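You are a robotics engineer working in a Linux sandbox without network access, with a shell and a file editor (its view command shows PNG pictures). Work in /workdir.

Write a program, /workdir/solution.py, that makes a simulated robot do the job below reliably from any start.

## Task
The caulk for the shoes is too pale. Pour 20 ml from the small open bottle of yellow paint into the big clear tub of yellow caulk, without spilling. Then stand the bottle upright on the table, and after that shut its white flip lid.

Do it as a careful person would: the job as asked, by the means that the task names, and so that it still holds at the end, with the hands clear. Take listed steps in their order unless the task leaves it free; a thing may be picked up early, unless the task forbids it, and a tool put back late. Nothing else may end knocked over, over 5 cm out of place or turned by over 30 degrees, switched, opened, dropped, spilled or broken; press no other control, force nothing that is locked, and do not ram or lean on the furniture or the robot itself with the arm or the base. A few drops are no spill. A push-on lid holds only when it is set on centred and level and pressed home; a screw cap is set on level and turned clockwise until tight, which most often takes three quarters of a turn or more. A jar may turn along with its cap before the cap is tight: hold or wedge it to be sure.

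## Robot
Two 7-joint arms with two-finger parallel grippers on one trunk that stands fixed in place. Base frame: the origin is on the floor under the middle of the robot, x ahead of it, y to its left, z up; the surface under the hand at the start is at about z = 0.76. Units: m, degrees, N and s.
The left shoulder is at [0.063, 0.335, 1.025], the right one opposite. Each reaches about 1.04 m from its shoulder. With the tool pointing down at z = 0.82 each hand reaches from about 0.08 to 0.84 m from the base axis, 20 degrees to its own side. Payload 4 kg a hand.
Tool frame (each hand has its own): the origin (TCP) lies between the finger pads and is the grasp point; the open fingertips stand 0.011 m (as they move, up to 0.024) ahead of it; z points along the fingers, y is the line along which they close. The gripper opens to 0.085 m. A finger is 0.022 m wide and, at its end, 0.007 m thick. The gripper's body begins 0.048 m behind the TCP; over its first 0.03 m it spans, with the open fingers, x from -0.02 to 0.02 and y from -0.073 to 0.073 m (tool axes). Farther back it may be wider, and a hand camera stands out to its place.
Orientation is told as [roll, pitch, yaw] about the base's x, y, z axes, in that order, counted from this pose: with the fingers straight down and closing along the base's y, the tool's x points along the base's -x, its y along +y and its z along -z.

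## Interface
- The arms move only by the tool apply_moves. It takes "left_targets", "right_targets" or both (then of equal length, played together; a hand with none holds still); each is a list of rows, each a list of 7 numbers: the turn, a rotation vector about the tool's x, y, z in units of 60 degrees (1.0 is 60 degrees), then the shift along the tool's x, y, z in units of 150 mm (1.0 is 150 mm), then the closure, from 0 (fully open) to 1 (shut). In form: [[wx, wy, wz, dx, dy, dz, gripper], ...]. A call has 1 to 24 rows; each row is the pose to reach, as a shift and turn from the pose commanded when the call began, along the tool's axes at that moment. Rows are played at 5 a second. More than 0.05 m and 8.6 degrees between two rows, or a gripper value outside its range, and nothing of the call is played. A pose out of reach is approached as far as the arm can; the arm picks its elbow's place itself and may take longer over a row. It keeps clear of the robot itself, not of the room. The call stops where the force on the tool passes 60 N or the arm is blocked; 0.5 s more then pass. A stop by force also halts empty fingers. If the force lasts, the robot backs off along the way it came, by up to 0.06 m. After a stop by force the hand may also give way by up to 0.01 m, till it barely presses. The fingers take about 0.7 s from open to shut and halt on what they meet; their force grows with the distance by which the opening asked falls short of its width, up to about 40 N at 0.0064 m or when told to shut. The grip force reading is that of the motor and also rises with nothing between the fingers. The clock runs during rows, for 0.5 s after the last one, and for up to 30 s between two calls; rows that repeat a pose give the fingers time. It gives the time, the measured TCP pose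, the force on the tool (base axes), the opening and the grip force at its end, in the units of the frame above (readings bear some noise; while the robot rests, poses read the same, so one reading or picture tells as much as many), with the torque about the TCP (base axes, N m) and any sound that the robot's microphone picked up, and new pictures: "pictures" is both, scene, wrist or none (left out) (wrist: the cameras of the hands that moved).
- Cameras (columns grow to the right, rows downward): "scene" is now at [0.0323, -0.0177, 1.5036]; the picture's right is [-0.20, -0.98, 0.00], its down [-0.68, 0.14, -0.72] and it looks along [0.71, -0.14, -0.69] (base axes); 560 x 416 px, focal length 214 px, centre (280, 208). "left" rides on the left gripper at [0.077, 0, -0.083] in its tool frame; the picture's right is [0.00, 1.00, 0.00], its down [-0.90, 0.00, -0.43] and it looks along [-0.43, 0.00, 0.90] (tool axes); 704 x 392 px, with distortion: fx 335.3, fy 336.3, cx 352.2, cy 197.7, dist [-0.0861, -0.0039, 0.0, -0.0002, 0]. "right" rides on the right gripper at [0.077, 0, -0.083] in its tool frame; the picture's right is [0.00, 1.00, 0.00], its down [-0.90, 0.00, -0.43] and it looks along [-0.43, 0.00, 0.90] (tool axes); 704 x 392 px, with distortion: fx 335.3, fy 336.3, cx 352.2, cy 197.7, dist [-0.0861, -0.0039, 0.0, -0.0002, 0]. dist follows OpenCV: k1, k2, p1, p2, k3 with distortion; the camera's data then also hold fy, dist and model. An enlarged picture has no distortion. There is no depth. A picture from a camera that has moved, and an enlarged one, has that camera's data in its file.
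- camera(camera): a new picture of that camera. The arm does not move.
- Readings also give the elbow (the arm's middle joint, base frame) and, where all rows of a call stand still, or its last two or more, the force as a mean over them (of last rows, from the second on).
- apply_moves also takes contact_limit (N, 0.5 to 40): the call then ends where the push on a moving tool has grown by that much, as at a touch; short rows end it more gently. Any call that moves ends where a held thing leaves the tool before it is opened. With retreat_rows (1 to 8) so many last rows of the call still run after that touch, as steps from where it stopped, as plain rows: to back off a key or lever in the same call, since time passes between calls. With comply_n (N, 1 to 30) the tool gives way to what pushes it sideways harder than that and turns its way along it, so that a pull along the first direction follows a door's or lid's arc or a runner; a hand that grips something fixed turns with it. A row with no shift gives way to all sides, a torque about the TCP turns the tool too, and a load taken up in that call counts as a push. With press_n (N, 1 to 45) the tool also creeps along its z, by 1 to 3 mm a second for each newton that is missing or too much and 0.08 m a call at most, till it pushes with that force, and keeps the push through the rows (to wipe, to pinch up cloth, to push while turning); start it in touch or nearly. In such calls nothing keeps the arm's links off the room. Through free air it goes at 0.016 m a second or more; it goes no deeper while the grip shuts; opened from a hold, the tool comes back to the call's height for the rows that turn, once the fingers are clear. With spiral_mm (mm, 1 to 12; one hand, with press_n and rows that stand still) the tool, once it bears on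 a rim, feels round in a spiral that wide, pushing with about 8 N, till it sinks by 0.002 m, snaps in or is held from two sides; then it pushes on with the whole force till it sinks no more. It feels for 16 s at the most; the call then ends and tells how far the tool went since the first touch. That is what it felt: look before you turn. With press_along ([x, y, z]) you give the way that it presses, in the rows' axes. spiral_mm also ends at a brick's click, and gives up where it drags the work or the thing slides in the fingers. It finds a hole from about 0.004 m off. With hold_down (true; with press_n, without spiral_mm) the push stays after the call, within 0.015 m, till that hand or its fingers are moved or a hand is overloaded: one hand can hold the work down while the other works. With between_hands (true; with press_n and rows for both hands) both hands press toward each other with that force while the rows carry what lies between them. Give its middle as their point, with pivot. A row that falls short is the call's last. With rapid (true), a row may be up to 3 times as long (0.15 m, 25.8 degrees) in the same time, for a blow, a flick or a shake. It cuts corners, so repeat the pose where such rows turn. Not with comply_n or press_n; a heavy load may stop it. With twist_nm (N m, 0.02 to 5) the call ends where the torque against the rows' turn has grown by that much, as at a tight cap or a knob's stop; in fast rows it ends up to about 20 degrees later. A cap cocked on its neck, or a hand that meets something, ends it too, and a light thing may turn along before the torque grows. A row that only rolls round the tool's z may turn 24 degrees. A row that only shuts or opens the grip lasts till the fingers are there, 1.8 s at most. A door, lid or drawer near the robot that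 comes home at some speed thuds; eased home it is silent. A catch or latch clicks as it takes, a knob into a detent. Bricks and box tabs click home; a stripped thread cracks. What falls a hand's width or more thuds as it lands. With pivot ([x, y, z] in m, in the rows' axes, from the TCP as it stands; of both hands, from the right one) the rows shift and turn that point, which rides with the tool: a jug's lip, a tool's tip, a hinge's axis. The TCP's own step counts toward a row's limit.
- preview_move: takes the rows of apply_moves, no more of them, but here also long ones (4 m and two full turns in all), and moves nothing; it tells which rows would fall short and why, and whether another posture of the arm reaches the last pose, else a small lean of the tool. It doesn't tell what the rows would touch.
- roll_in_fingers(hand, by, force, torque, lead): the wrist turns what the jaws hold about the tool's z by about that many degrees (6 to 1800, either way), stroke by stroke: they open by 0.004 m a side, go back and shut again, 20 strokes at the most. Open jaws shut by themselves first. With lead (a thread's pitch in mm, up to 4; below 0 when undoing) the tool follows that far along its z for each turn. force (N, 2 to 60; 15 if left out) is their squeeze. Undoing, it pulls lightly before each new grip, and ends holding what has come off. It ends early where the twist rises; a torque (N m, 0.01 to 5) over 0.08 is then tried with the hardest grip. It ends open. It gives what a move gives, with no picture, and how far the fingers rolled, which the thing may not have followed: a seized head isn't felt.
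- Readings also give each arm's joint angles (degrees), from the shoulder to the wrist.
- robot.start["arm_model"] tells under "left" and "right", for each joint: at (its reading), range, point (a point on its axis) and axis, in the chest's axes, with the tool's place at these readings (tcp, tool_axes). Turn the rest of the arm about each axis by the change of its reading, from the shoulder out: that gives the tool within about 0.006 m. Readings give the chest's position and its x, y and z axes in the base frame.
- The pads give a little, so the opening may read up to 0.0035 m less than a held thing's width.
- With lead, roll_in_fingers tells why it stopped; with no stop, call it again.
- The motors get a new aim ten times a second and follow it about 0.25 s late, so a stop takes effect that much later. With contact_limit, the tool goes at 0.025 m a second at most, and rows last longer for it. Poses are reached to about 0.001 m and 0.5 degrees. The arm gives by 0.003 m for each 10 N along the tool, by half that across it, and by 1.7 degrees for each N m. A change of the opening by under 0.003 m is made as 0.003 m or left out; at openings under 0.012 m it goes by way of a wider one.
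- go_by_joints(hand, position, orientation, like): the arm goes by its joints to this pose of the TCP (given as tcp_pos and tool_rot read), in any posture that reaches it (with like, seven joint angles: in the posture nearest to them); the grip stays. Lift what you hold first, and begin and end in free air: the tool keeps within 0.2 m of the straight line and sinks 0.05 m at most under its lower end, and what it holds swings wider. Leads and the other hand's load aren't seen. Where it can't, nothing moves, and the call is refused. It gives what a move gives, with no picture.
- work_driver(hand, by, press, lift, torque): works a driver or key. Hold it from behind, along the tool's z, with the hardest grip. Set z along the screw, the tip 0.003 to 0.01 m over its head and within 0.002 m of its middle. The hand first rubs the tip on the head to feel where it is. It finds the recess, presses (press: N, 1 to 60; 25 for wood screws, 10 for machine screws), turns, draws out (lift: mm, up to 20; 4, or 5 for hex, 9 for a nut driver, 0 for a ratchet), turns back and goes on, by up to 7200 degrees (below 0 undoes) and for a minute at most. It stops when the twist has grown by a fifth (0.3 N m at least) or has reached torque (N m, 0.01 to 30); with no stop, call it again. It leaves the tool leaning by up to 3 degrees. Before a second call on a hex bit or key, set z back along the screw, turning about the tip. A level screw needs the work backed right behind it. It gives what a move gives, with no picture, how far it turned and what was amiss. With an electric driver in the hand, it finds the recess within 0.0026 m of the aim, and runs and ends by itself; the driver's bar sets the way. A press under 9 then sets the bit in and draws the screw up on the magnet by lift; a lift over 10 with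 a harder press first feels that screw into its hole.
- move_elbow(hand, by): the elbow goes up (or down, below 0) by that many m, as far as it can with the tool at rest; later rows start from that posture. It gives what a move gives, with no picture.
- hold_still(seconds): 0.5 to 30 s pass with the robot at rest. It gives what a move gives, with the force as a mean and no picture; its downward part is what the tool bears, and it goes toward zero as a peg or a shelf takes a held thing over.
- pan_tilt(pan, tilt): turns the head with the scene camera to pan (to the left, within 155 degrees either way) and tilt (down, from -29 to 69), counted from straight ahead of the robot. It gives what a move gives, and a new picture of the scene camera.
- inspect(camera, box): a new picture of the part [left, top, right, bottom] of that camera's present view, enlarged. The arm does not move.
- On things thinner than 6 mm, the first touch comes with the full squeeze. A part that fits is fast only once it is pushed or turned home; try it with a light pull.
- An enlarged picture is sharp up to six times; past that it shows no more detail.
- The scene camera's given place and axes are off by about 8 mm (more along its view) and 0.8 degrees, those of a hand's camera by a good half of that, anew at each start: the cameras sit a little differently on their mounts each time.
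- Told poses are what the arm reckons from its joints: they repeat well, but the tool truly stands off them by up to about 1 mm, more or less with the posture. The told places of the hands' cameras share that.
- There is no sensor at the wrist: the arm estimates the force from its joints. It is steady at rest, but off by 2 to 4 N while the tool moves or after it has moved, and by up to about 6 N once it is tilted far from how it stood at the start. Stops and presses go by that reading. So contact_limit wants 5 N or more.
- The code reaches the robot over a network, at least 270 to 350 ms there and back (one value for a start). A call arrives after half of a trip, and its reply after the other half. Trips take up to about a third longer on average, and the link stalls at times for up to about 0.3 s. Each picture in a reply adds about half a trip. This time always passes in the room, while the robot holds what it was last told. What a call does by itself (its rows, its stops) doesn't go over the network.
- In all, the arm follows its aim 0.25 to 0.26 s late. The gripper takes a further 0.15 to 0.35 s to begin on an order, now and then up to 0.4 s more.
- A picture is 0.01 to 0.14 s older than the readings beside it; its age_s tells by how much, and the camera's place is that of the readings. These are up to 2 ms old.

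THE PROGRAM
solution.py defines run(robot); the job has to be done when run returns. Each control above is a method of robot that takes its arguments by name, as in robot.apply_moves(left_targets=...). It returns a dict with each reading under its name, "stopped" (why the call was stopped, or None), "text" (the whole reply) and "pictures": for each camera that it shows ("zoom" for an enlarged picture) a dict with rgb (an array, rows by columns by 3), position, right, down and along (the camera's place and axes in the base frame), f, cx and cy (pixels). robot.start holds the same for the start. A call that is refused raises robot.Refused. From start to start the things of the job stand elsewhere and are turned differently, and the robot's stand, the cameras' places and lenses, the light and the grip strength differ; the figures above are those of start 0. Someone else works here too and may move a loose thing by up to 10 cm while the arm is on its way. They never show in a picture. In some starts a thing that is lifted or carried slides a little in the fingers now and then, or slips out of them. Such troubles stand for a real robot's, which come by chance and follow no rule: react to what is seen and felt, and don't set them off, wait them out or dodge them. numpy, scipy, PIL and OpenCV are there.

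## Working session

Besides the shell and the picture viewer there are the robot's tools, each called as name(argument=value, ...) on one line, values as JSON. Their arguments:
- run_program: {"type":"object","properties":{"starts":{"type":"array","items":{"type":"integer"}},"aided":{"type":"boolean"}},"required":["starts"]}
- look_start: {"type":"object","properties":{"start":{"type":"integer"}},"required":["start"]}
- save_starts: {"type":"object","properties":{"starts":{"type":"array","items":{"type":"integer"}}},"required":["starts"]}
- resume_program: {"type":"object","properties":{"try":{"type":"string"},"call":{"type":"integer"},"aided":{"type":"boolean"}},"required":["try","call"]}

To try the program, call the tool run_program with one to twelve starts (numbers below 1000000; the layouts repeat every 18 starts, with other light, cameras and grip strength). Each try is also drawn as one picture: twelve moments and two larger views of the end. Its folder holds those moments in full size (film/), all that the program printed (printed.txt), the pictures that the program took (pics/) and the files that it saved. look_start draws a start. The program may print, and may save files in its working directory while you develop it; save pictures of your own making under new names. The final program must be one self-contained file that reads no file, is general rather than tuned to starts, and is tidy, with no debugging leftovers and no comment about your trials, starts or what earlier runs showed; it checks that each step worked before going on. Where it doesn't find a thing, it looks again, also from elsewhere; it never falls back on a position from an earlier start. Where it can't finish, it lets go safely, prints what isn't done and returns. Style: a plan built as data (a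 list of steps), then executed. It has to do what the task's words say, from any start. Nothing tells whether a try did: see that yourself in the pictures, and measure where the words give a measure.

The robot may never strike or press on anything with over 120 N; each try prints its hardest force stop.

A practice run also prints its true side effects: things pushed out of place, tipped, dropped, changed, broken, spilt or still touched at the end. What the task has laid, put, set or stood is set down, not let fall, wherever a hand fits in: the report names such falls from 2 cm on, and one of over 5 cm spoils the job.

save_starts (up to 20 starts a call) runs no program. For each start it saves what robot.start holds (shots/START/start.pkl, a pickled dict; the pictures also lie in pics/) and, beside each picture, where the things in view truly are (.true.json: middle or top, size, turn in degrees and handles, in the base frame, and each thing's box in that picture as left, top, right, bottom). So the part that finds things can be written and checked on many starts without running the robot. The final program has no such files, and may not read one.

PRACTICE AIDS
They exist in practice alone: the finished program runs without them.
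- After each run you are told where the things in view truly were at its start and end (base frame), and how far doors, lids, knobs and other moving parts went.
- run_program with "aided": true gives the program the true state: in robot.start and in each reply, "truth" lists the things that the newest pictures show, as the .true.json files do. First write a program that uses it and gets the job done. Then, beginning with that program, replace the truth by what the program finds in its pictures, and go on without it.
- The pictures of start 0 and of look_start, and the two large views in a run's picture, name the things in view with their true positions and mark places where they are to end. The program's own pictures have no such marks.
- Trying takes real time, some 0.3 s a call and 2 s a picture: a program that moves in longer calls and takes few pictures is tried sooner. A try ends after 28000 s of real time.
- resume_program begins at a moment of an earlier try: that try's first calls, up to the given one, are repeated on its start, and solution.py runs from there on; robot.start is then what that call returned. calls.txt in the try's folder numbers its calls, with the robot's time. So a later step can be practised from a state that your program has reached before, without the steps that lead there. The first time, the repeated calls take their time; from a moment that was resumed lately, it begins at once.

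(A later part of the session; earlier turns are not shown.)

```bash
cd /workdir && cat p3_plan.py p3b_arms.py
```

```text
# ---------------------------------------------------------------- choosing poses and postures

GRIP_HEIGHT = 0.055
APPROACH = 0.075
GRIP_DIP = 30
CARRY_Z, TRAVEL_Z = 0.99, 1.08
FINGER_EDGE = (-0.011, 0, 0.024)

# Balls (x, y, z, radius in the tool frame) that cover a hand from the knuckles to the wrist.
PALM_BALLS = [[0, 0, -0.065, 0.025], [0.077, 0, -0.095, 0.026], [0.055, 0.025, -0.155, 0.028],
              [0.055, -0.025, -0.155, 0.028], *([0, 0, z, 0.045] for z in (-0.105, -0.145, -0.19, -0.24, -0.3))]
LINK_RADIUS = 0.055

# Postures (degrees) to start a search from: elbow up, turned in and out, the wrist bent either way.
SEEDS = [[0, 50, 0, 110, 30, -55, -20], [25, 55, 30, 110, 40, -70, -45], [-20, 50, -35, 110, 60, -55, -20],
         [15, 50, -35, 110, -40, -60, 45], [0, 55, 0, 100, 90, -60, -60], [35, 30, 20, 105, -70, 40, 80]]


def hand_balls(pose, opening):
    finger = [(0.008 + opening / 2, 0.005, 0.014), (0.023 + opening / 3, -0.025, 0.018), (0.043 + opening / 8, -0.06, 0.022)]
    balls = np.array([[0, side * y, z, radius] for side in (-1, 1) for y, z, radius in finger] + PALM_BALLS)
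    return placed(pose, balls[:, :3]), balls[:, 3]


def arm_balls(pose, joints, opening):
    """Balls over the hand, the forearm and the outer half of the upper arm."""
    centres, radii = hand_balls(pose, opening)
    shoulder, elbow, wrist = joints[1], joints[3], joints[5]
    links = np.vstack([np.linspace(wrist, elbow, 6), np.linspace(elbow, (elbow + shoulder) / 2, 4)[1:]])
    return np.vstack([centres, links]), np.concatenate([radii, np.full(len(links), LINK_RADIUS)])


def skin(centres, radii):
    """Points on the surfaces of balls."""
    return (centres[:, None] + radii[:, None, None] * BALL).reshape(-1, 3)


def tub_points(tub):
    """Points on the tub's wall and over its mouth."""
    rim = ring(*TUB_HALF_AXES, 0, 60)
    wall = [rim * (0.8 + 0.2 * share) + UP * TUB_HEIGHT * share for share in np.linspace(0.1, 1, 10)]
    mouth = [rim * share + UP * TUB_HEIGHT for share in (0.2, 0.5, 0.75)]
    return placed(tub, np.vstack(wall + mouth))


class Room:
    """What an arm, its fingers so far open, must keep off: the table and clouds of points."""

    def __init__(self, *clouds, opening=0.064):
        self.tree, self.opening = cKDTree(np.vstack(clouds)), opening

    def gap(self, centres, radii):
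        return min((self.tree.query(centres)[0] - radii).min(), (centres[:, 2] - radii).min() - TABLE_Z + 0.01)

    def hand_gap(self, poses):
        balls = [hand_balls(pose, self.opening) for pose in poses]
        return self.gap(np.vstack([centres for centres, _ in balls]), np.concatenate([radii for _, radii in balls]))

    def bottle_gap(self, frames):
        middles = np.array([[0, 0, 0.02], [0, 0, 0.055], [0, 0, 0.09], [0.026, 0, 0.113]])
        return self.tree.query(np.vstack([placed(frame, middles) for frame in frames]))[0].min() - 0.018


def ease(kinematics, room, path, q, straight_wrist_ok=False):
    """How comfortably an arm follows a path from posture q (1 is ample, 0 is not at all), and its last posture."""
    worst = 1.0
    for pose in path:
        found = kinematics.solve(pose, q, rounds=8)
        if found is None or np.abs(found[0] - q).max() > math.radians(45):
            return -1.0, q
        q, joints = found
        to_limits = math.degrees(min((q - kinematics.low).min(), (kinematics.high - q).min()))
        wrist_bend = 1.0 if straight_wrist_ok else 0.25 + abs(math.degrees(q[5])) / 60
        elbow_height = (joints[3, 2] - TABLE_Z - 0.12) / 0.2
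        gap = room.gap(*arm_balls(pose, joints, room.opening))
        worst = min(worst, to_limits / 12, wrist_bend, elbow_height, gap / 0.035)
        if worst <= 0:
            break
    return worst, q


def best_posture(kinematics, room, poses, straight_wrist_ok=False):
    """The posture at the first of the poses from which the rest are easiest to follow: (ease, posture)."""
    path = poses[:1] + through(poses, 0.06, 15)

    def rate(seed):
        found = kinematics.solve(poses[0], np.radians(seed))
        return (-1.0, None) if found is None else (ease(kinematics, room, path, found[0], straight_wrist_ok)[0], found[0])

    score, _, posture = best_of(SEEDS if room.hand_gap(path) > 0 else [], rate, 1.0)
    return score, posture


def best_of(options, rate, good):
    """The first option whose ease is good, else the best one, as (ease, option, detail); `rate` gives (ease, detail)."""
    best = (-1.0, None, None)
    for option in options:
        score, detail = rate(option)
        if score > best[0]:
            best = (score, option, detail)
        if score >= good:
            break
    return best


def pick(options, rate, what, good=0.9, least=0.15):
    """Like best_of, without the ease, which has to be above `least`."""
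    score, option, detail = best_of(options, rate, good)
    if score <= least:
        raise Trouble(f'found no safe way to {what}')
    return option, detail


def grip_pose(bottle, azimuth):
    return Pose(bottle.p + UP * GRIP_HEIGHT, aim(azimuth, GRIP_DIP))


def way_in(grip):
    """From above, down to a spot behind the bottle and on to the grip."""
    ready = backed_off(grip, APPROACH)
    return [at_height(ready, TRAVEL_Z), ready, grip]


def ways_across(start, end):
    """Ways to carry the bottle from one grip pose to another: low and straight, low round a corner, or high."""
    low = [shifted(start, UP * 0.012), shifted(end, UP * 0.012)]
    corners = [Pose(np.array([first.p[0], second.p[1], first.p[2]]), through(low, 9, 999)[0].R)
               for first, second in (low, low[::-1])]
    return [low, *([low[0], corner, low[1]] for corner in corners),
            [low[0], at_height(start, CARRY_Z), at_height(end, CARRY_Z), low[1]]]


def lid_stroke(bottle, dip):
    """Poses of shut fingers that come under the open lid and swing it nearly shut.

    The fingers' lowest edge follows points given in mm toward the hinge and up, from the top of the cap.
    """
    axes = aim(azimuth_of(bottle.R[:, 0]) + 180, dip)
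    edge = [(84, 195), (77, 54), (69, -4), (56, -2), (49, 4), (44, 8), (37, 12), (29, 15), (21, 16), (13, 15), (1, 13.5)]
    return [Pose(placed(bottle, np.array([out / 1000, 0, BOTTLE_HEIGHT + up / 1000])) - axes @ FINGER_EDGE, axes)
            for out, up in edge]


def pouring_pose(tub, held, azimuth, tilt):
    """The tool's pose with the cap over the tub's middle and the bottle tipped to the hand's left."""
    facing = azimuth_of(held.R.T[:, 2])
    bottle = Pose(np.zeros(3), turn(heading(azimuth), -tilt) @ turn(UP, azimuth - facing))
    tool = compose(bottle, invert(held))
    cap = bottle.R[:, 2] * BOTTLE_HEIGHT
    return at_height(shifted(tool, tub.p - cap - 0.008 * heading(azimuth + 90)), CARRY_Z)


def watching_pose(tub, azimuth):
    """A pose from which the helper's camera looks steeply down into the tub."""
    return Pose(tub.p + UP * 0.36 - 0.17 * heading(azimuth), aim(azimuth, 45))


# ---------------------------------------------------------------- moving

class Arms:
    """The robot's controls in terms of base-frame poses."""

    def __init__(self, robot):
        self.robot = robot
        self.state = robot.start
        self.kinematics = {hand: Kinematics(robot.start, hand) for hand in (HOLDER, HELPER)}
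        self.aimed = {hand: self.pose(hand) for hand in (HOLDER, HELPER)}
        self.closure = {hand: 0.0 for hand in (HOLDER, HELPER)}
        self.heard = ''

    def pose(self, hand):
        tilt = Rotation.from_euler('xyz', self.state[f'{hand}_tool_rot'], degrees=True).as_matrix()
        return Pose(np.array(self.state[f'{hand}_tcp_pos']), tilt @ FINGERS_DOWN)

    def joints(self, hand):
        return np.radians(self.state[f'{hand}_joint angles'])

    def opening(self, hand):
        return self.state[f'{hand}_gripper_width']

    def balls(self, *hands):
        """Balls over these arms as they stand: (centres, radii)."""
        balls = [arm_balls(*self.kinematics[hand].forward(self.joints(hand))[:2], self.opening(hand)) for hand in hands]
        return np.vstack([centres for centres, _ in balls]), np.concatenate([radii for _, radii in balls])

    def call(self, control, **arguments):
        """Runs a control that gives readings; a refusal comes back as a stop."""
        try:
            self.state = getattr(self.robot, control)(**arguments)
        except self.robot.Refused as refusal:
            self.state = dict(self.robot.hold_still(seconds=0.5), stopped=f'refused: {refusal}')
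        self.heard += ' '.join(line for line in self.state['text'].splitlines() if line.startswith('heard'))
        return self.state

    def rest(self, seconds):
        return self.call('hold_still', seconds=seconds)

    def is_at(self, hand, pose, distance, degrees):
        now = self.pose(hand)
        return np.linalg.norm(now.p - pose.p) < distance and np.linalg.norm(turn_between(now.R, pose.R)) < degrees

    def play(self, hand, path, closures=None, **options):
        """One call of apply_moves, a row for each pose; tells why it stopped, or None."""
        origin = invert(self.aimed[hand])
        closures = closures or [self.closure[hand]] * len(path)
        rows = []
        for pose, closure in zip(path, closures):
            change = compose(origin, pose)
            row = np.concatenate([turn_between(np.eye(3), change.R) / 60, change.p / 0.15, [closure]])
            rows.append(np.round(row, 6).tolist())
        stopped = self.call('apply_moves', **{f'{hand}_targets': rows}, **options)['stopped']
        self.closure[hand] = closures[-1]
        arrived = not stopped and self.is_at(hand, path[-1], 0.004, 1.5)
        self.aimed[hand] = path[-1] if arrived else self.pose(hand)
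        return stopped

    def move(self, hand, *goals, step=0.035, degrees=7.0, rows=24):
        """Straight lines through the goals; the hand has to get there."""
        for _ in range(3):
            path = through([self.aimed[hand], *goals], step, degrees)
            for first in range(0, len(path), rows):
                part = path[first:first + rows]
                stopped = self.play(hand, part)
                if stopped or not self.is_at(hand, part[-1], 0.012, 3.0):
                    raise Trouble(f'the {hand} arm did not get through: {stopped or "it fell short"}')
            if self.is_at(hand, goals[-1], 0.004, 1.5):
                return
            goals = goals[-1:]

    def set_fingers(self, hand, closure):
        self.play(hand, [self.aimed[hand]], [closure])

    def travel(self, hand, goal, posture):
        """Up to free air, then by the joints to a goal there."""
        if self.pose(hand).p[2] < TRAVEL_Z - 0.01:
            self.move(hand, at_height(self.aimed[hand], TRAVEL_Z))
        orientation = Rotation.from_matrix(goal.R @ FINGERS_DOWN).as_euler('xyz', degrees=True)
        stopped = self.call('go_by_joints', hand=hand, position=goal.p.tolist(), orientation=orientation.tolist(),
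                            like=np.degrees(posture).tolist())['stopped']
        arrived = not stopped and self.is_at(hand, goal, 0.004, 1.5)
        self.aimed[hand] = goal if arrived else self.pose(hand)
        if not arrived:
            self.move(hand, goal)

    def look(self, camera):
        """A view from a camera; where much of it is burnt out, the best exposed of a few."""
        def burnt(picture):
            return (picture['rgb'].max(axis=2) >= BURNT_OUT).mean()

        pictures = []
        while len(pictures) < 4 and all(burnt(picture) > 0.15 for picture in pictures):
            pictures.append(self.robot.camera(camera=camera)['pictures'][camera])
        return View(min(pictures, key=burnt))
```

```bash
cd /workdir && cat p4_job.py
```

```text
# ---------------------------------------------------------------- the job

WANTED_ML, NEAR_ENOUGH_ML, MOST_POURS = 20.0, 2.0, 4
NEWTONS_PER_ML = 0.01177
SAFE_TILT = 55
WORK_SPOT, WORK_RADIUS = (0.55, 0.12), 0.17
HINGE_AZIMUTH, HINGE_LEEWAY = -140, 52
WIDE, LOOSE, SHUT = 0.22, 0.54, 1.0

# Where the hands look from (hand, place, azimuth, dip) and the head's tilt: a first round, and a second if need be.
SURVEYS = [
    ([(HELPER, (0.50, -0.27, 1.10), 55, 35), (HOLDER, (0.64, 0.40, 1.10), -78, 32), (HOLDER, (0.50, 0.27, 1.10), -55, 35)], 50),
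    ([(HELPER, (0.55, -0.15, 1.18), 30, 50), (HOLDER, (0.72, 0.20, 1.15), -75, 45), (HOLDER, (0.42, 0.22, 1.20), -25, 50)], 60),
]
GRIP_AZIMUTHS = (-70, -85, -55, -100, -40, -115, -25, -130, -10, 5)
POUR_AZIMUTHS = (-90, -105, -75, -120, -135)
WATCH_AZIMUTHS = (70, 50, 90, 30)
PUSH_DIPS = (55, 45, 65)

# The ml that one dip gives, by the bottle's weight (N) and the steepest tilt of the dip (degrees).
DIP_TILTS = (91, 94, 97, 100, 103, 106, 109, 112, 115, 118)
DIP_ML = {
    0.3: (0.0, 0.1, 0.4, 1.0, 1.9, 3.0, 4.1, 5.0, 5.9, 6.6),
    0.4: (0.1, 0.7, 1.8, 3.6, 5.9, 8.1, 10.1, 11.8, 13.1, 14.1),
    0.5: (1.0, 2.5, 4.8, 7.9, 11.2, 14.4, 17.1, 19.2, 20.8, 22.1),
    0.6: (3.4, 6.1, 9.5, 13.4, 17.4, 21.2, 24.3, 26.7, 28.6, 30.0),
    0.7: (7.5, 11.2, 15.4, 19.8, 24.2, 28.3, 31.6, 34.2, 36.3, 37.8),
}


def tilt_for(wanted, weight):
    amounts = [np.interp(weight, list(DIP_ML), column) for column in zip(*DIP_ML.values())]
    return np.interp(wanted, amounts, DIP_TILTS)


def steadying_azimuths(bottle):
    """The holder's azimuths for shutting the lid, first those that leave the hinge's side to the helper."""
    return sorted(GRIP_AZIMUTHS[:4], key=lambda azimuth: abs(wrap(azimuth - azimuth_of(bottle.R[:, 0]) - 55)))


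def pour_path(grip, tub, held, azimuth):
    return [grip, at_height(grip, CARRY_Z)] + [pouring_pose(tub, held, azimuth, tilt) for tilt in (0, SAFE_TILT, DIP_TILTS[-1])]


class Job:
    """What is known of the things, and the steps of the job."""

    def __init__(self, robot):
        self.arms = Arms(robot)
        self.clutter = Clutter()
        self.map([View(picture) for picture in robot.start['pictures'].values()])
        self.tub = self.bottle = None
        self.around = None      # the azimuth from which the holder's fingers are round the bottle
        self.held = None        # the bottle's frame in the holder's, while it is gripped and seen
        self.first_held = self.first_seen = self.last_seen = None
        self.first_weight = self.weight = None
        self.pours, self.lid_looks = 0, []
        self.found = self.hinge_seen = self.stood = self.lid_pushed = self.lid_shut = self.clear = False

    # ---- looking

    def map(self, views):
        for view in views:
            self.clutter.add(view, self.arms.balls(HOLDER, HELPER))

    def room(self, *others, **options):
        """The obstacles: the clutter, the tub and the given points."""
        return Room(self.clutter.points(), tub_points(self.tub), *others, **options)

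    def room_of(self, hand):
        return self.room(skin(*self.arms.balls(HELPER if hand == HOLDER else HOLDER)))

    def hinge(self):
        return azimuth_of(self.bottle.R[:, 0])

    def sight(self, leeway=30):
        """Measures the standing bottle with the holder's camera; gives the view and the bottle as it has it.

        From close up that includes the hinge's side, sought within `leeway` degrees of the last one.
        """
        for _ in range(2):
            view = self.arms.look(HOLDER)
            seen = None if self.around is None else find_top(view, self.bottle, UP, leeway)
            if is_standing(seen):
                self.hinge_seen |= leeway == 180
            else:
                seen = find_standing(view, self.bottle)
            if seen is not None:
                self.bottle = onto_table(view, seen)
                return view, seen
        raise Trouble('the bottle does not stand where it was seen before')

    def watch_tub(self):
        """Measures the tub with the helper's camera."""
        tub = find_tub([self.arms.look(HELPER)])
        if tub is None or np.linalg.norm(tub.p - self.tub.p) > 0.03:
            raise Trouble('the tub does not stand where it was seen before')
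        return tub

    # ---- planning

    def rate_pour(self, room, bottle, grip_azimuth):
        """The ease of pouring after a grip from this azimuth, and the posture to come in with."""
        grip = grip_pose(bottle, grip_azimuth)
        held = compose(invert(grip), bottle)
        if room.hand_gap(way_in(grip)) <= 0:
            return -1.0, None
        score, _, posture = best_of(POUR_AZIMUTHS, lambda azimuth: best_posture(
            self.arms.kinematics[HOLDER], room, way_in(grip)[:2] + pour_path(grip, self.tub, held, azimuth)), 0.4)
        return score, posture

    def rate_stroke(self, bottle, grip, dip):
        """The ease of swinging the lid with the helper at this dip beside the holder's grip, and the posture for it."""
        room = self.room(skin(*hand_balls(grip, 2 * BOTTLE_RADIUS)), opening=0)
        return best_posture(self.arms.kinematics[HELPER], room, lid_stroke(bottle, dip), True)

    def rate_shutting(self, room, bottle, grip_azimuth):
        """The ease of shutting the lid with the holder at this azimuth, and the posture to come in with."""
        grip = grip_pose(bottle, grip_azimuth)
        holding, posture = best_posture(self.arms.kinematics[HOLDER], room, way_in(grip))
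        if holding <= 0:
            return -1.0, None
        return min(holding, best_of(PUSH_DIPS, lambda dip: self.rate_stroke(bottle, grip, dip), 0.3)[0]), posture

    def rate_place(self, room, bottle, leeway):
        """The ease of the work that is left with the bottle standing so, its hinge off by up to `leeway` degrees."""
        if (math.dist(bottle.p[:2], WORK_SPOT) > WORK_RADIUS or room.bottle_gap([bottle]) < 0.02
                or abs(wrap(azimuth_of(bottle.R[:, 0]) - HINGE_AZIMUTH)) > HINGE_LEEWAY - leeway):
            return -1.0
        worst = 1.0
        for turned in (Pose(bottle.p, turn(UP, off) @ bottle.R) for off in {-leeway, leeway}):
            if worst > 0.1:
                worst = min(worst, best_of(steadying_azimuths(turned), partial(self.rate_shutting, room, turned), 0.3)[0])
        if worst > 0.1 and not self.has_poured():
            worst = min(worst, best_of(GRIP_AZIMUTHS[:2], partial(self.rate_pour, room, bottle), 0.3)[0])
        return worst

    def choose_place(self):
        """The frame, on bare table, at which the rest of the work is easy and that is soonest reached."""
        room = self.room()
        spots = [spot for spot in table_grid(0.04).reshape(-1, 3)
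                 if math.dist(spot[:2], WORK_SPOT) < WORK_RADIUS - 0.02 and self.clutter.is_bare(spot)]

        def effort(place):
            return (math.dist(place.p[:2], WORK_SPOT) + 0.3 * np.linalg.norm(place.p - self.bottle.p)
                    + 0.001 * np.linalg.norm(turn_between(self.bottle.R, place.R)))

        places = [standing(spot, HINGE_AZIMUTH + off) for spot in spots for off in (-30, -15, 0, 15, 30)]
        return pick(sorted(places, key=effort), lambda place: (self.rate_place(room, place, 18), None),
                    'work on the bottle', good=0.3, least=0.1)[0]

    # ---- handling the bottle

    def come_round(self, azimuth, posture):
        """Brings the holder's open fingers round the bottle, looking at it on the way and from there."""
        self.leave()
        self.arms.travel(HOLDER, way_in(grip_pose(self.bottle, azimuth))[0], posture)
        self.arms.set_fingers(HOLDER, WIDE)
        for above in (0.055, 0):
            self.arms.move(HOLDER, shifted(way_in(grip_pose(self.bottle, azimuth))[1], UP * above))
            self.sight()
        self.around = azimuth
        self.arms.move(HOLDER, *way_in(grip_pose(self.bottle, azimuth))[1:], step=0.015)
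        self.sight(30 if self.lid_pushed else 180)

    def come_round_to_pour(self):
        if self.around is None:
            self.come_round(*pick(GRIP_AZIMUTHS[:4], partial(self.rate_pour, self.room_of(HOLDER), self.bottle), 'pour', 0.35))

    def check_opening(self):
        if not 0.028 < self.arms.opening(HOLDER) < 0.036:
            raise Trouble('the fingers did not close on the body of the bottle')

    def grasp(self):
        """Centres the fingers on the bottle, shuts them and notes how it sits between them."""
        self.arms.move(HOLDER, grip_pose(self.bottle, self.around))
        self.arms.set_fingers(HOLDER, SHUT)
        self.check_opening()
        view, seen = self.sight()
        tool = self.arms.pose(HOLDER)
        self.bottle = shifted(self.bottle, tool.R[:, 1] * ((tool.p - self.bottle.p) @ tool.R[:, 1]))
        self.held = self.first_held = compose(invert(tool), self.bottle)
        self.first_seen = self.last_seen = compose(invert(tool), find_top(view, seen, tool.R[:, 1], 24) or seen)

    def check_grip(self):
        """Follows a little sliding of the bottle in the fingers; more than that is trouble."""
        tool = self.arms.pose(HOLDER)
        seen = find_top(self.arms.look(HOLDER), compose(tool, self.last_seen), tool.R[:, 1], 24)
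        if seen is None or self.arms.opening(HOLDER) < 0.0285:
            self.held = None
            raise Trouble('the bottle slipped')
        self.last_seen = compose(invert(tool), seen)
        self.held = compose(compose(self.last_seen, invert(self.first_seen)), self.first_held)
        change = compose(invert(self.first_held), self.held)
        if lean_of(change) > 18 or np.linalg.norm(placed(change, UP * GRIP_HEIGHT) - UP * GRIP_HEIGHT) > 0.018:
            raise Trouble('the bottle slid in the fingers')
        if compose(tool, self.held).p[2] < TABLE_Z + 0.004:
            raise Trouble('the bottle slid down to the table')

    def carry(self, *goals):
        """Carries the bottle through the goals, checking the grip at each, and more often as it rises."""
        for goal in goals:
            while goal.p[2] > self.arms.aimed[HOLDER].p[2] + 0.03 and self.arms.aimed[HOLDER].p[2] < 0.9:
                self.arms.move(HOLDER, shifted(self.arms.aimed[HOLDER], UP * 0.02), step=0.01)
                self.check_grip()
            self.arms.move(HOLDER, goal, step=0.02, degrees=6)
            self.check_grip()

    def set_down(self):
        """Lowers the bottle, upright if its lean is known, until the table bears it, and loosens the fingers."""
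        start = self.arms.aimed[HOLDER]
        end = at_height(start, TABLE_Z + GRIP_HEIGHT)
        near = start
        if self.held is not None:
            bottle = compose(start, self.held)
            self.bottle = standing(placed(bottle, UP * GRIP_HEIGHT), azimuth_of(bottle.R[:, 0]))
            end = compose(self.bottle, invert(self.held))
            start = at_height(end, max(start.p[2], end.p[2] + 0.008))
            near = shifted(end, UP * 0.008)
            self.arms.move(HOLDER, start)
        path = through([start, near], 0.005, 5) + through([near, shifted(end, -0.006 * UP)], 0.0015, 5)
        for first in range(0, len(path), 24):
            if self.arms.play(HOLDER, path[first:first + 24], contact_limit=7):
                break
        self.held = None
        self.arms.play(HOLDER, [self.arms.aimed[HOLDER]] * 3, [0.59, LOOSE, LOOSE])
        self.arms.set_fingers(HOLDER, WIDE)

    def leave(self):
        """Draws the holder's open fingers back from the bottle."""
        if self.around is not None:
            self.arms.set_fingers(HOLDER, WIDE)
            tool = self.arms.aimed[HOLDER]
            level = shifted(tool, -0.025 * heading(azimuth_of(tool.R[:, 2])))
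            self.around = None
            self.arms.move(HOLDER, level, backed_off(level, APPROACH - 0.02), step=0.015)

    def recover(self):
        """Sets down what is held, takes both hands up and has the things sought anew."""
        arms, self.found = self.arms, False
        if arms.pose(HELPER).p[2] < TRAVEL_Z - 0.01:
            arms.move(HELPER, at_height(arms.aimed[HELPER], TRAVEL_Z))
        arms.set_fingers(HELPER, 0.0)
        if arms.closure[HOLDER] == SHUT and arms.opening(HOLDER) > 0.002:
            tool = arms.aimed[HOLDER]
            if tool.p[2] > TABLE_Z + GRIP_HEIGHT + 0.03 and math.dist(tool.p[:2], self.bottle.p[:2]) > 0.02:
                home = grip_pose(self.bottle, self.around)
                arms.move(HOLDER, *(at_height(pose, CARRY_Z + 0.06) for pose in (tool, home)), step=0.02, degrees=6)
            self.set_down()
        if arms.closure[HOLDER] != SHUT:
            self.leave()
        self.around = self.held = None
        arms.move(HOLDER, at_height(arms.aimed[HOLDER], TRAVEL_Z))
        arms.set_fingers(HOLDER, 0.0)

    # ---- the steps

    def survey(self):
        arms = self.arms
        for looks, tilt in SURVEYS:
            views = []
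            for hand, place, azimuth, dip in looks:
                goal = Pose(np.array(place), aim(azimuth, dip))
                posture = best_posture(arms.kinematics[hand], Room([-UP]), [goal], True)[1]
                if posture is not None:
                    arms.travel(hand, goal, posture)
                views.append(arms.look(hand))
                self.map(views[-1:])
            views.append(View(arms.call('pan_tilt', pan=0, tilt=tilt)['pictures']['scene']))
            self.map(views[-1:])
            tub, foot = find_tub(views), spot_bottle(views)
            if tub is not None and foot is not None:
                self.tub, self.bottle, self.found = tub, standing(foot, self.hinge() if self.hinge_seen else 0), True
                self.clutter.forget(np.vstack([tub_points(tub), foot]))
                return
        raise Trouble('did not find the tub' if tub is None else 'did not find the bottle standing on the table')

    def see_lid(self):
        """One close look at the bottle, each time from another side."""
        room = self.room_of(HOLDER)
        azimuth, posture = pick(sorted(GRIP_AZIMUTHS, key=self.lid_looks.count), lambda azimuth: best_posture(
            self.arms.kinematics[HOLDER], room, way_in(grip_pose(self.bottle, azimuth))), 'see the lid', good=0.6)
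        self.lid_looks.append(azimuth)
        self.come_round(azimuth, posture)
        self.leave()

    def is_in_place(self):
        return self.lid_shut or self.rate_place(self.room(), self.bottle, 0 if self.first_weight else 10) > 0.1

    def bring(self):
        """One carry to a good place, which also turns the bottle as far toward it as the arm can."""
        kinematics, room, goal = self.arms.kinematics[HOLDER], self.room_of(HOLDER), self.choose_place()
        firsts, lasts = ([azimuth for azimuth in GRIP_AZIMUTHS
                          if best_posture(kinematics, room, way_in(grip_pose(bottle, azimuth)))[0] > 0.15]
                         for bottle in (self.bottle, goal))

        def rate(option):
            start, end = grip_pose(self.bottle, option[0]), grip_pose(goal, option[1])
            held = compose(invert(start), self.bottle)
            for way in ways_across(start, end):
                gap = room.bottle_gap([compose(pose, held) for pose in through(way, 0.02, 15)])
                if gap > min(0.02, room.bottle_gap([self.bottle]) - 0.005):
                    score, posture = best_posture(kinematics, room, way_in(start) + way + way_in(end)[::-1])
                    if score > 0.15:
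                        return score, (way, posture)
            return -1.0, None

        def turn_left_over(option):
            return max(8, abs(wrap(self.hinge() + option[1] - option[0] - azimuth_of(goal.R[:, 0]))))

        options = sorted(itertools.product(firsts, lasts), key=turn_left_over)
        (azimuth, _), (way, posture) = pick(options, rate, 'carry the bottle to a clear spot', good=0.3)
        self.come_round(azimuth, posture)
        self.grasp()
        self.carry(shifted(self.arms.aimed[HOLDER], UP * 0.012), *through(way, 0.06, 40))
        self.set_down()
        self.leave()
        self.sight()

    def feel_weight(self, grip):
        """Takes the bottle just off the table and lets it go: the change of the force (x, y, z) as its weight leaves."""
        arms = self.arms
        arms.play(HOLDER, [grip, grip, shifted(grip, UP * 0.0025)], [LOOSE, SHUT, SHUT])
        self.check_opening()
        loaded = np.array(arms.rest(0.5)[f'{HOLDER}_mean force'])
        arms.set_fingers(HOLDER, LOOSE)
        return arms.rest(0.5)[f'{HOLDER}_mean force'] - loaded

    def weigh(self):
        """The mean of many readings, without those that stray or that a jolt of the arm has spoilt."""
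        self.come_round_to_pour()
        readings = []
        for _ in range(4):
            grip = grip_pose(self.bottle, self.around)
            self.arms.move(HOLDER, grip)
            readings += [self.feel_weight(grip) for _ in range(8)]
            self.sight()
            good = [z for x, y, z in readings if math.hypot(x, y) < 0.15 and abs(z - np.median(readings, axis=0)[2]) < 0.08]
            if len(good) >= 13:
                self.weight = float(np.mean(good))
                self.first_weight = self.first_weight if self.pours else self.weight
                return
        raise Trouble('the readings of the weight do not agree')

    def poured(self):
        return (self.first_weight - self.weight) / NEWTONS_PER_ML

    def has_poured(self):
        return self.pours >= MOST_POURS or (self.weight is not None and self.poured() > WANTED_ML - NEAR_ENOUGH_ML)

    def dip(self, azimuth):
        """Tips the bottle over the tub for a fixed time and rights it again."""
        tilt = tilt_for(WANTED_ML - self.poured(), self.weight)
        upright, safe, steep = (pouring_pose(self.tub, self.held, azimuth, angle) for angle in (0, SAFE_TILT, tilt))
        down = [pouring_pose(self.tub, self.held, azimuth, angle) for angle in np.linspace(SAFE_TILT, tilt, 9)]
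        self.arms.move(HOLDER, safe)
        self.pours, self.weight = self.pours + 1, None
        self.arms.play(HOLDER, down[1:] + [steep] + down[-2::-1])
        self.arms.move(HOLDER, safe, upright, degrees=8, rows=8)

    def pour(self):
        arms = self.arms
        room = self.room_of(HELPER)
        azimuth, posture = pick(WATCH_AZIMUTHS, lambda azimuth: best_posture(
            arms.kinematics[HELPER], room, [watching_pose(self.tub, azimuth)], True), 'watch the tub')
        arms.travel(HELPER, watching_pose(self.tub, azimuth), posture)
        self.tub = self.watch_tub()
        self.come_round_to_pour()
        self.grasp()
        grip, room = arms.aimed[HOLDER], self.room_of(HOLDER)
        azimuth, _ = pick(POUR_AZIMUTHS, lambda azimuth: ease(arms.kinematics[HOLDER], room, through(
            pour_path(grip, self.tub, self.held, azimuth), 0.04, 10), arms.joints(HOLDER)), 'pour', good=0.45, least=0.05)
        self.carry(at_height(grip, CARRY_Z))
        self.carry(pouring_pose(self.tub, self.held, azimuth, 0))
        self.watch_tub()
        self.dip(azimuth)
        self.check_grip()
        arms.move(HOLDER, at_height(grip, CARRY_Z), step=0.025, rows=10)
        self.carry(shifted(grip, UP * 0.05))
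        self.set_down()
        self.sight()

    def stand(self):
        """Takes the hand away and sees that the bottle stands by itself."""
        self.leave()
        self.arms.rest(1.0)
        self.sight()
        self.stood = True

    def press_lid(self, above):
        """Presses the nearly shut lid down with the helper's finger; tells whether the finger got down to a shut lid."""
        arms, bottom = self.arms, shifted(above, -0.013 * UP)
        for _ in range(3):
            arms.play(HELPER, through([arms.aimed[HELPER], bottom], 0.001, 5), contact_limit=6)
            if above.p[2] - arms.pose(HELPER).p[2] > 0.0075:
                return True
        return False

    def shut_lid(self):
        """The holder steadies the standing bottle while the helper swings the stiff lid over, and lets go for the press."""
        arms = self.arms
        self.come_round(*pick(steadying_azimuths(self.bottle), partial(self.rate_shutting, self.room_of(HOLDER), self.bottle),
                              'steady the bottle', 0.3, 0))
        self.grasp()
        dip, posture = pick(PUSH_DIPS, partial(self.rate_stroke, self.bottle, arms.aimed[HOLDER]), 'swing the lid', 0.3, 0)
        stroke = lid_stroke(self.bottle, dip)
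        arms.travel(HELPER, stroke[0], posture)
        arms.set_fingers(HELPER, SHUT)
        arms.move(HELPER, *stroke[1:3], step=0.02)
        arms.heard, self.lid_pushed = '', True
        arms.move(HELPER, *stroke[3:], step=0.004)
        arms.set_fingers(HOLDER, LOOSE)
        arms.rest(2.0)
        pressed = self.press_lid(stroke[-1])
        arms.move(HELPER, shifted(stroke[-1], UP * 0.02), step=0.008)
        arms.move(HELPER, stroke[1], stroke[0])
        arms.set_fingers(HELPER, 0.0)
        nozzle = placed(compose(arms.pose(HOLDER), self.last_seen), PAINT_SPOT + ring(0.002, 0.002, 0, 8))
        if 'click' not in arms.heard and (not pressed or nozzle_signs(arms.look(HOLDER), nozzle).max() > 0.2):
            raise Trouble('the lid did not click shut')
        self.lid_shut = True

    def clear_hands(self):
        if self.around is not None:
            self.leave()
            self.sight()
        self.arms.move(HOLDER, at_height(self.arms.aimed[HOLDER], TRAVEL_Z))
        self.clear = True


Step = namedtuple('Step', 'goal action is_done asked', defaults=[False])

# The first step that is not done is taken next, so a step comes round again when its result is lost.
PLAN = [
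    Step('find the tub and the bottle', Job.survey, lambda job: job.found),
    Step('see on which side the lid hangs', Job.see_lid, lambda job: job.hinge_seen),
    Step('bring the bottle to a clear spot', Job.bring, Job.is_in_place),
    Step('weigh the bottle', Job.weigh, lambda job: job.weight is not None),
    Step('pour 20 ml into the tub', Job.pour, Job.has_poured, asked=True),
    Step('stand the bottle upright on the table', Job.stand, lambda job: job.stood, asked=True),
    Step('shut the lid', Job.shut_lid, lambda job: job.lid_shut, asked=True),
    Step('clear the hands', Job.clear_hands, lambda job: job.clear),
]
MOST_STEPS, MOST_TROUBLES = 80, 16


def report(job):
    if job.pours:
        print('The amount poured is not known.' if job.weight is None else f'Poured {job.poured():.1f} ml, by weight.')
    undone = [step.goal for step in PLAN if step.asked and not step.is_done(job)]
    if job.has_poured() and (job.weight is None or abs(job.poured() - WANTED_ML) > 2 * NEAR_ENOUGH_ML):
        undone.insert(0, 'get the amount right')
    print(f'Not done: {"; ".join(undone)}.' if undone else 'The bottle stands upright with its lid shut.')


def run(robot):
    job, troubles = Job(robot), 0
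    for _ in range(MOST_STEPS):
        step = next((step for step in PLAN if not step.is_done(job)), None)
        if step is None or troubles == MOST_TROUBLES:
            break
        try:
            step.action(job)
        except Trouble as trouble:
            troubles += 1
            print(f'Could not {step.goal} yet: {trouble}.')
            with contextlib.suppress(Trouble):
                job.recover()
    else:
        with contextlib.suppress(Trouble):
            job.recover()
    report(job)
```

```bash
cd /workdir && ls runs | tail -20; cat dev_common.py; cat runs/031_start84/log.txt | cut -c1-220 | head -90
```

```text
030_start54
030_start56
030_start63
030_start64
030_start66
030_start67
030_start68
030_start69
031_start72
031_start75
031_start76
031_start77
031_start79
031_start80
031_start82
031_start83
031_start84
031_start85
031_start86
031_start87


# ======== dev only
import os, pickle, time, json
START = int(os.getcwd().split('start')[-1]) if 'start' in os.getcwd() else -1
LOG = open('log.txt', 'w')
def log(*a): print(*a, file=LOG, flush=True)
def truth(job, name):
    for th in job.arms.state.get('truth', []):
        if th['name'] == name: return th
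def _wrap_step(step):
    def action(job):
        t0, w0, c0 = job.arms.state['time_s'], time.time(), time.process_time()
        try:
            getattr(Job, step.action.__name__)(job)
        finally:
            t = truth(job, 'paint bottle'); b = job.bottle
            log(step.action.__name__, 't %.0f-%.0f wall %.0f cpu %.1f' % (t0, job.arms.state['time_s'], time.time() - w0, time.process_time() - c0),
                'bottle', b and b.p[:2].round(3), b and round(job.hinge()), job.hinge_seen, 'true', t and (t['centre'], wrap(t['yaw'] + 90), t['tilt']), 'around', job.around, 'w', job.weight)
    return step._replace(action=action)
PLAN[:] = [_wrap_step(s) for s in PLAN]
_pick = pick
def pick(options, rate, what, *a, **k):
    scores = []
    def r(o):
        x = rate(o); scores.append(x[0]); return x
    res = _pick(options, r, what, *a, **k); log('   pick', what, (res[0].p.round(2), round(azimuth_of(res[0].R[:, 0]))) if isinstance(res[0], Pose) else res[0], 'ease %.2f' % max(scores), 'of', len(scores)); return res
_check = Job.check_grip
def check_grip(self):
    try: _check(self)
    finally:
        t = truth(self, 'paint bottle'); b = self.held and compose(self.arms.pose(HOLDER), self.held)
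        c = self.held and compose(invert(self.first_held), self.held)
        if c is None or lean_of(c) > 4 or (t and t['tilt'] > 2): log('   grip t', self.arms.state['time_s'], 'z', self.arms.pose(HOLDER).p[2], b and (placed(b, UP * 0.051).round(3), round(lean_of(b))), t and (t['centre'], t['tilt']), self.arms.opening(HOLDER))
Job.check_grip = check_grip
_map = Job.map
MAPS = []
def map_(self, views):
    _map(self, views)
    MAPS.append(([v.camera for v in views], {k: v for k, v in self.arms.state.items() if k != 'pictures'}))
    if len(MAPS) <= 5: pickle.dump(MAPS, open('maps.pkl', 'wb'))
Job.map = map_
_fw = Job.feel_weight
def feel_weight(self, grip):
    r = _fw(self, grip); print('W', self.pours, *np.round(r, 2), file=WLOG, flush=True); return r
WLOG = open('weigh.txt', 'w')
Job.feel_weight = feel_weight
_rec = Job.recover
def recover(self):
    try: _rec(self)
    except Trouble as e:
        log('   RECOVER FAILED', e); raise
    finally:
        t = truth(self, 'paint bottle'); log('   recovered t', self.arms.state['time_s'], t and (t['centre'], t['tilt']))
Job.recover = recover
_press = Job.press_lid
def press_lid(self, above):
    def st():
        self.arms.state = dict(self.arms.state, truth=self.arms.robot.camera(camera='left').get('truth', []))
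        b, l = truth(self, 'paint bottle'), truth(self, 'flip lid'); return b and (b['centre'], b['tilt'], l and l['now'])
    a = st(); r = _press(self, above); log('   press', a, '->', st(), r, 'depth %.4f' % (above.p[2] - self.arms.pose(HELPER).p[2]), self.arms.state['right_force'], self.arms.heard); return r
Job.press_lid = press_lid
survey t 0-33 wall 38 cpu 0.5 bottle [ 0.768 -0.064] 0 False true ([0.765, -0.063, 0.811], 101.0, 0) around None w None
   pick see the lid -70 ease 1.00 of 1
see_lid t 33-50 wall 19 cpu 2.2 bottle [ 0.764 -0.06 ] 101 True true ([0.765, -0.063, 0.811], 101.0, 0) around None w None
   pick work on the bottle (array([0.58, 0.1 , 0.76]), -125) ease 0.33 of 24
   pick carry the bottle to a clear spot (-85, -40) ease 0.38 of 6
   grip t 78.2 z 0.8264 (array([ 0.764, -0.059,  0.812]), 5) ([0.763, -0.064, 0.822], 1) 0.0325
bring t 50-78 wall 50 cpu 12.1 bottle [ 0.765 -0.061] 101 True true ([0.763, -0.064, 0.822], 102.0, 1) around -85 w None
   recovered t 96.2 ([0.765, -0.069, 0.811], 0)
survey t 96-107 wall 13 cpu 0.4 bottle [ 0.768 -0.072] 101 True true ([0.765, -0.069, 0.811], 106.0, 0) around None w None
   pick work on the bottle (array([0.58, 0.1 , 0.76]), -125) ease 0.33 of 24
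   pick carry the bottle to a clear spot (-85, -40) ease 0.38 of 6
bring t 107-163 wall 90 cpu 14.5 bottle [0.583 0.097] 152 True true ([0.582, 0.097, 0.811], 152.0, 0) around None w None
   pick work on the bottle (array([0.58, 0.1 , 0.76]), -125) ease 0.33 of 18
   pick carry the bottle to a clear spot (-85, -10) ease 0.31 of 2
bring t 163-215 wall 70 cpu 11.9 bottle [0.584 0.1  ] -133 True true ([0.583, 0.099, 0.811], -133.0, 0) around None w None
   pick pour -70 ease 0.38 of 1
weigh t 215-339 wall 128 cpu 3.9 bottle [0.583 0.093] -139 True true ([0.584, 0.092, 0.811], -138.0, 0) around -70 w 0.5753846153846154
   pick watch the tub 70 ease 1.00 of 1
   pick pour -120 ease 0.37 of 5
   grip t 379.7 z 0.9899 (array([ 0.429, -0.06 ,  0.985]), 1) ([0.429, -0.06, 0.984], 1) 0.0301
   grip t 386.4 z 0.8654 (array([0.579, 0.104, 0.858]), 5) ([0.581, 0.1, 0.858], 7) 0.0301
pour t 339-397 wall 336 cpu 8.6 bottle [0.58 0.1 ] -137 True true ([0.581, 0.098, 0.811], -137.0, 0) around -70 w None
weigh t 397-498 wall 523 cpu 1.9 bottle [0.581 0.094] -138 True true ([0.582, 0.093, 0.811], -138.0, 0) around -70 w 0.3473333333333333
stand t 498-505 wall 37 cpu 0.5 bottle [0.582 0.091] -138 True true ([0.582, 0.093, 0.811], -138.0, 0) around None w 0.3473333333333333
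   pick steady the bottle -85 ease 0.28 of 4
   pick swing the lid 45 ease 0.28 of 3
   press ([0.581, 0.093, 0.811], 0, 28.9) -> ([0.581, 0.094, 0.811], 0, -0.0) True depth 0.0091 [0.8, 2.2, 6.9] heard: click
shut_lid t 505-565 wall 322 cpu 3.5 bottle [0.581 0.095] -138 True true ([0.581, 0.093, 0.811], -138.0, 0) around -85 w 0.3473333333333333
clear_hands t 565-572 wall 20 cpu 0.4 bottle [0.581 0.094] -138 True true ([0.581, 0.093, 0.811], -138.0, 0) around None w 0.3473333333333333
```

```bash
cd /workdir && cat runs/031_start77/log.txt | cut -c1-220 | head -90; grep -h "grip t" runs/031_start*/log.txt | cut -c1-160; ls runs/031_start84 runs/031_start84/pics | head -80
```

```text
survey t 0-32 wall 39 cpu 0.6 bottle [0.64 0.04] 0 False true ([0.64, 0.039, 0.811], 174.0, 0) around None w None
   pick see the lid -70 ease 0.67 of 1
see_lid t 32-51 wall 29 cpu 2.0 bottle [0.641 0.035] 174 True true ([0.64, 0.039, 0.811], 174.0, 0) around None w None
   pick work on the bottle (array([0.54, 0.18, 0.76]), -140) ease 0.33 of 60
   pick carry the bottle to a clear spot (-100, -55) ease 0.54 of 1
bring t 51-89 wall 68 cpu 16.6 bottle [0.638 0.035] 171 True true ([0.607, 0.087, 0.811], -167.0, 0) around -100 w None
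   recovered t 106.5 ([0.608, 0.086, 0.811], 0)
survey t 106-118 wall 17 cpu 0.4 bottle [0.608 0.088] -174 True true ([0.608, 0.086, 0.811], -167.0, 0) around None w None
   pick work on the bottle (array([0.54, 0.18, 0.76]), -140) ease 0.33 of 50
   pick carry the bottle to a clear spot (-85, -55) ease 1.00 of 1
   grip t 148.3 z 0.8273 (array([0.608, 0.087, 0.808]), 11) ([0.607, 0.085, 0.811], 0) 0.0325
bring t 118-148 wall 59 cpu 13.0 bottle [0.608 0.081] -169 True true ([0.607, 0.085, 0.811], -161.0, 0) around -85 w None
   recovered t 166.0 ([0.608, 0.075, 0.811], 0)
survey t 166-177 wall 33 cpu 0.5 bottle [0.608 0.076] -170 True true ([0.608, 0.075, 0.811], -159.0, 0) around None w None
   pick work on the bottle (array([0.54, 0.18, 0.76]), -140) ease 0.33 of 54
   pick carry the bottle to a clear spot (-85, -55) ease 0.90 of 1
bring t 177-230 wall 145 cpu 17.5 bottle [0.54  0.179] -130 True true ([0.538, 0.182, 0.811], -124.0, 0) around None w None
   pick pour -70 ease 0.40 of 1
weigh t 230-352 wall 141 cpu 3.7 bottle [0.543 0.173] -140 True true ([0.541, 0.177, 0.811], -138.0, 0) around -70 w 0.5399999999999999
   pick watch the tub 70 ease 1.00 of 1
   pick pour -90 ease 0.41 of 5
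   grip t 383.1 z 0.9897 (array([ 0.481, -0.013,  0.982]), 4) ([0.481, -0.009, 0.982], 5) 0.0299
   grip t 401.4 z 0.8646 (array([0.541, 0.178, 0.857]), 3) ([0.54, 0.181, 0.857], 4) 0.0299
pour t 352-412 wall 386 cpu 8.4 bottle [0.542 0.176] -139 True true ([0.54, 0.18, 0.811], -137.0, 0) around -70 w None
weigh t 412-515 wall 466 cpu 1.8 bottle [0.544 0.17 ] -139 True true ([0.542, 0.174, 0.811], -138.0, 0) around -70 w 0.3114285714285715
stand t 515-523 wall 28 cpu 0.4 bottle [0.543 0.171] -139 True true ([0.542, 0.174, 0.811], -138.0, 0) around None w 0.3114285714285715
   pick steady the bottle -85 ease 0.34 of 1
   pick swing the lid 45 ease 0.34 of 2
   press ([0.542, 0.174, 0.811], 0, 36.1) -> ([0.542, 0.175, 0.811], 0, -0.0) True depth 0.0095 [-0.5, 0.7, -0.1] heard: click
shut_lid t 523-584 wall 264 cpu 3.6 bottle [0.543 0.169] -140 True true ([0.542, 0.174, 0.811], -138.0, 0) around -85 w 0.3114285714285715
clear_hands t 584-592 wall 21 cpu 0.4 bottle [0.542 0.171] -140 True true ([0.542, 0.174, 0.811], -138.0, 0) around None w 0.3114285714285715
   grip t 404.2 z 0.8647 (array([0.536, 0.1  , 0.859]), 5) ([0.536, 0.101, 0.859], 3) 0.03
   grip t 449.5 z 0.9894 (array([ 0.55 , -0.022,  0.986]), 0) ([0.55, -0.019, 0.985], 3) 0.0305
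   grip t 462.7 z 0.9898 (array([ 0.551, -0.023,  0.987]), 1) ([0.55, -0.019, 0.986], 3) 0.0305
   grip t 148.3 z 0.8273 (array([0.608, 0.087, 0.808]), 11) ([0.607, 0.085, 0.811], 0) 0.0325
   grip t 383.1 z 0.9897 (array([ 0.481, -0.013,  0.982]), 4) ([0.481, -0.009, 0.982], 5) 0.0299
   grip t 401.4 z 0.8646 (array([0.541, 0.178, 0.857]), 3) ([0.54, 0.181, 0.857], 4) 0.0299
   grip t 87.0 z 0.8274 (array([0.68 , 0.012, 0.823]), 7) ([0.676, 0.014, 0.823], 0) 0.0312
   grip t 89.6 z 0.827 (array([0.635, 0.042, 0.822]), 7) ([0.632, 0.044, 0.823], 0) 0.0312
   grip t 92.7 z 0.8272 (array([0.591, 0.072, 0.822]), 7) ([0.587, 0.072, 0.823], 0) 0.0312
   grip t 95.2 z 0.8263 (array([0.546, 0.101, 0.823]), 7) ([0.542, 0.101, 0.822], 0) 0.0308
   grip t 78.2 z 0.8264 (array([ 0.764, -0.059,  0.812]), 5) ([0.763, -0.064, 0.822], 1) 0.0325
   grip t 379.7 z 0.9899 (array([ 0.429, -0.06 ,  0.985]), 1) ([0.429, -0.06, 0.984], 1) 0.0301
   grip t 386.4 z 0.8654 (array([0.579, 0.104, 0.858]), 5) ([0.581, 0.1, 0.858], 7) 0.0301
runs/031_start84:
calls.txt
film
film.png
log.txt
maps.pkl
pics
printed.txt
solution.py
weigh.txt

runs/031_start84/pics:
000_left.json
000_left.png
000_right.json
000_right.png
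000_scene.json
000_scene.png
003_right.json
003_right.png
006_left.json
006_left.png
007_left.json
007_left.png
009_left.json
009_left.png
011_scene.json
011_scene.png
016_left.json
016_left.png
018_left.json
018_left.png
021_left.json
021_left.png
030_left.json
030_left.png
032_left.json
032_left.png
034_left.json
034_left.png
038_left.json
038_left.png
041_left.json
041_left.png
055_right.json
055_right.png
057_left.json
057_left.png
060_left.json
060_left.png
061_scene.json
061_scene.png
066_left.json
066_left.png
068_left.json
068_left.png
069_left.json
069_left.png
072_left.json
072_left.png
076_left.json
076_left.png
078_left.json
078_left.png
080_left.json
080_left.png
081_left.json
081_left.png
082_left.json
082_left.png
083_left.json
083_left.png
086_left.json
086_left.png
088_left.json
088_left.png
091_left.json
091_left.png
093_left.json
093_left.png
```

```bash
cd /workdir && awk 'length>120 {print FILENAME": "FNR": "length": "$0}' p1_geom.py p2_vision.py p3_plan.py p3b_arms.py p4_job.py; python3 - <<'E'
import ast,re,collections
src=open('solution.py').read(); t=ast.parse(src)
uses=collections.Counter()
for n in ast.walk(t):
    if isinstance(n,ast.Name) and isinstance(n.ctx,ast.Load): uses[n.id]+=1
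    if isinstance(n,ast.Attribute) and isinstance(n.ctx,ast.Load): uses[n.attr]+=1
for n in ast.walk(t):
    if isinstance(n,(ast.FunctionDef,ast.ClassDef)) and not uses[n.name] and not n.name.startswith('__'): print('unused def',n.name)
    if isinstance(n,ast.Name) and isinstance(n.ctx,ast.Store) and not uses[n.id]: print('unused name',n.id,n.lineno)
    if isinstance(n,ast.Attribute) and isinstance(n.ctx,ast.Store) and not uses[n.attr]: print('unused attr',n.attr,n.lineno)
    if isinstance(n,ast.alias) and not uses[(n.asname or n.name)]: print('unused import',n.name)
    if isinstance(n,ast.FunctionDef):
        loc={m.id for m in ast.walk(n) if isinstance(m,ast.Name) and isinstance(m.ctx,ast.Load)}
        for a in n.args.args:
            if a.arg not in loc and a.arg!='self': print('unused arg',n.name,a.arg)
        for m in ast.walk(n):
            if isinstance(m,ast.Name) and isinstance(m.ctx,ast.Store) and m.id not in loc and m.id!='_': print('unused local',n.name,m.id)
E
```

```text
p2_vision.py: 132: 127:     beside = [mean(np.maximum(view.blue, view.orange), *(s * side + z * UP for z in (0.02, 0.045, 0.07))) for s in (-1.7, 1.7)]
p2_vision.py: 163: 124:     first = max((right * view.camera['right'] + down * view.camera['down'] for right in steps for down in steps), key=merit)
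p2_vision.py: 234: 123:     """The bottle's frame from its top seen close up; it may have slid, and turned by `leeway` about the axis.  Or None."""
p2_vision.py: 255: 132:         changes = np.array(list(itertools.product([right], down + np.array([-0.01, 0, 0.01]), np.arange(-0.2, 0.8, 0.025), angles)))
p3_plan.py: 20: 125:     finger = [(0.008 + opening / 2, 0.005, 0.014), (0.023 + opening / 3, -0.025, 0.018), (0.043 + opening / 8, -0.06, 0.022)]
p3_plan.py: 88: 122:         return (-1.0, None) if found is None else (ease(kinematics, room, path, found[0], straight_wrist_ok)[0], found[0])
p3_plan.py: 95: 121:     """The first option whose ease is good, else the best one, as (ease, option, detail); `rate` gives (ease, detail)."""
p3_plan.py: 139: 121:     edge = [(84, 195), (77, 54), (69, -4), (56, -2), (49, 4), (44, 8), (37, 12), (29, 15), (21, 16), (13, 15), (1, 13.5)]
p4_job.py: 13: 128:     ([(HELPER, (0.50, -0.27, 1.10), 55, 35), (HOLDER, (0.64, 0.40, 1.10), -78, 32), (HOLDER, (0.50, 0.27, 1.10), -55, 35)], 50),
p4_job.py: 14: 128:     ([(HELPER, (0.55, -0.15, 1.18), 30, 50), (HOLDER, (0.72, 0.20, 1.15), -75, 45), (HOLDER, (0.42, 0.22, 1.20), -25, 50)], 60),
p4_job.py: 43: 128:     return [grip, at_height(grip, CARRY_Z)] + [pouring_pose(tub, held, azimuth, tilt) for tilt in (0, SAFE_TILT, DIP_TILTS[-1])]
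p4_job.py: 134: 122:                 worst = min(worst, best_of(steadying_azimuths(turned), partial(self.rate_shutting, room, turned), 0.3)[0])
p4_job.py: 169: 127:             self.come_round(*pick(GRIP_AZIMUTHS[:4], partial(self.rate_pour, self.room_of(HOLDER), self.bottle), 'pour', 0.35))
p4_job.py: 322: 121:         """Takes the bottle just off the table and lets it go: the change of the force (x, y, z) as its weight leaves."""
p4_job.py: 339: 124:             good = [z for x, y, z in readings if math.hypot(x, y) < 0.15 and abs(z - np.median(readings, axis=0)[2]) < 0.08]
p4_job.py: 373: 122:             pour_path(grip, self.tub, self.held, azimuth), 0.04, 10), arms.joints(HOLDER)), 'pour', good=0.45, least=0.05)
p4_job.py: 392: 121:         """Presses the nearly shut lid down with the helper's finger; tells whether the finger got down to a shut lid."""
p4_job.py: 401: 124:         """The holder steadies the standing bottle while the helper swings the stiff lid over, and lets go for the press."""
p4_job.py: 403: 126:         self.come_round(*pick(steadying_azimuths(self.bottle), partial(self.rate_shutting, self.room_of(HOLDER), self.bottle),
p4_job.py: 406: 123:         dip, posture = pick(PUSH_DIPS, partial(self.rate_stroke, self.bottle, arms.aimed[HOLDER]), 'swing the lid', 0.3, 0)
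unused def run
unused name _ 1181
unused name _ 132
unused name _ 308
unused name _ 308
unused name _ 320
unused name _ 558
unused name _ 687
unused name _ 804
unused name _ 1056
unused name _ 1116
unused name _ 831
unused name _ 1094
unused name _ 1035
unused name _ 1059
unused name _ 525
unused name _ 525
unused name _ 652
unused name _ 652
```

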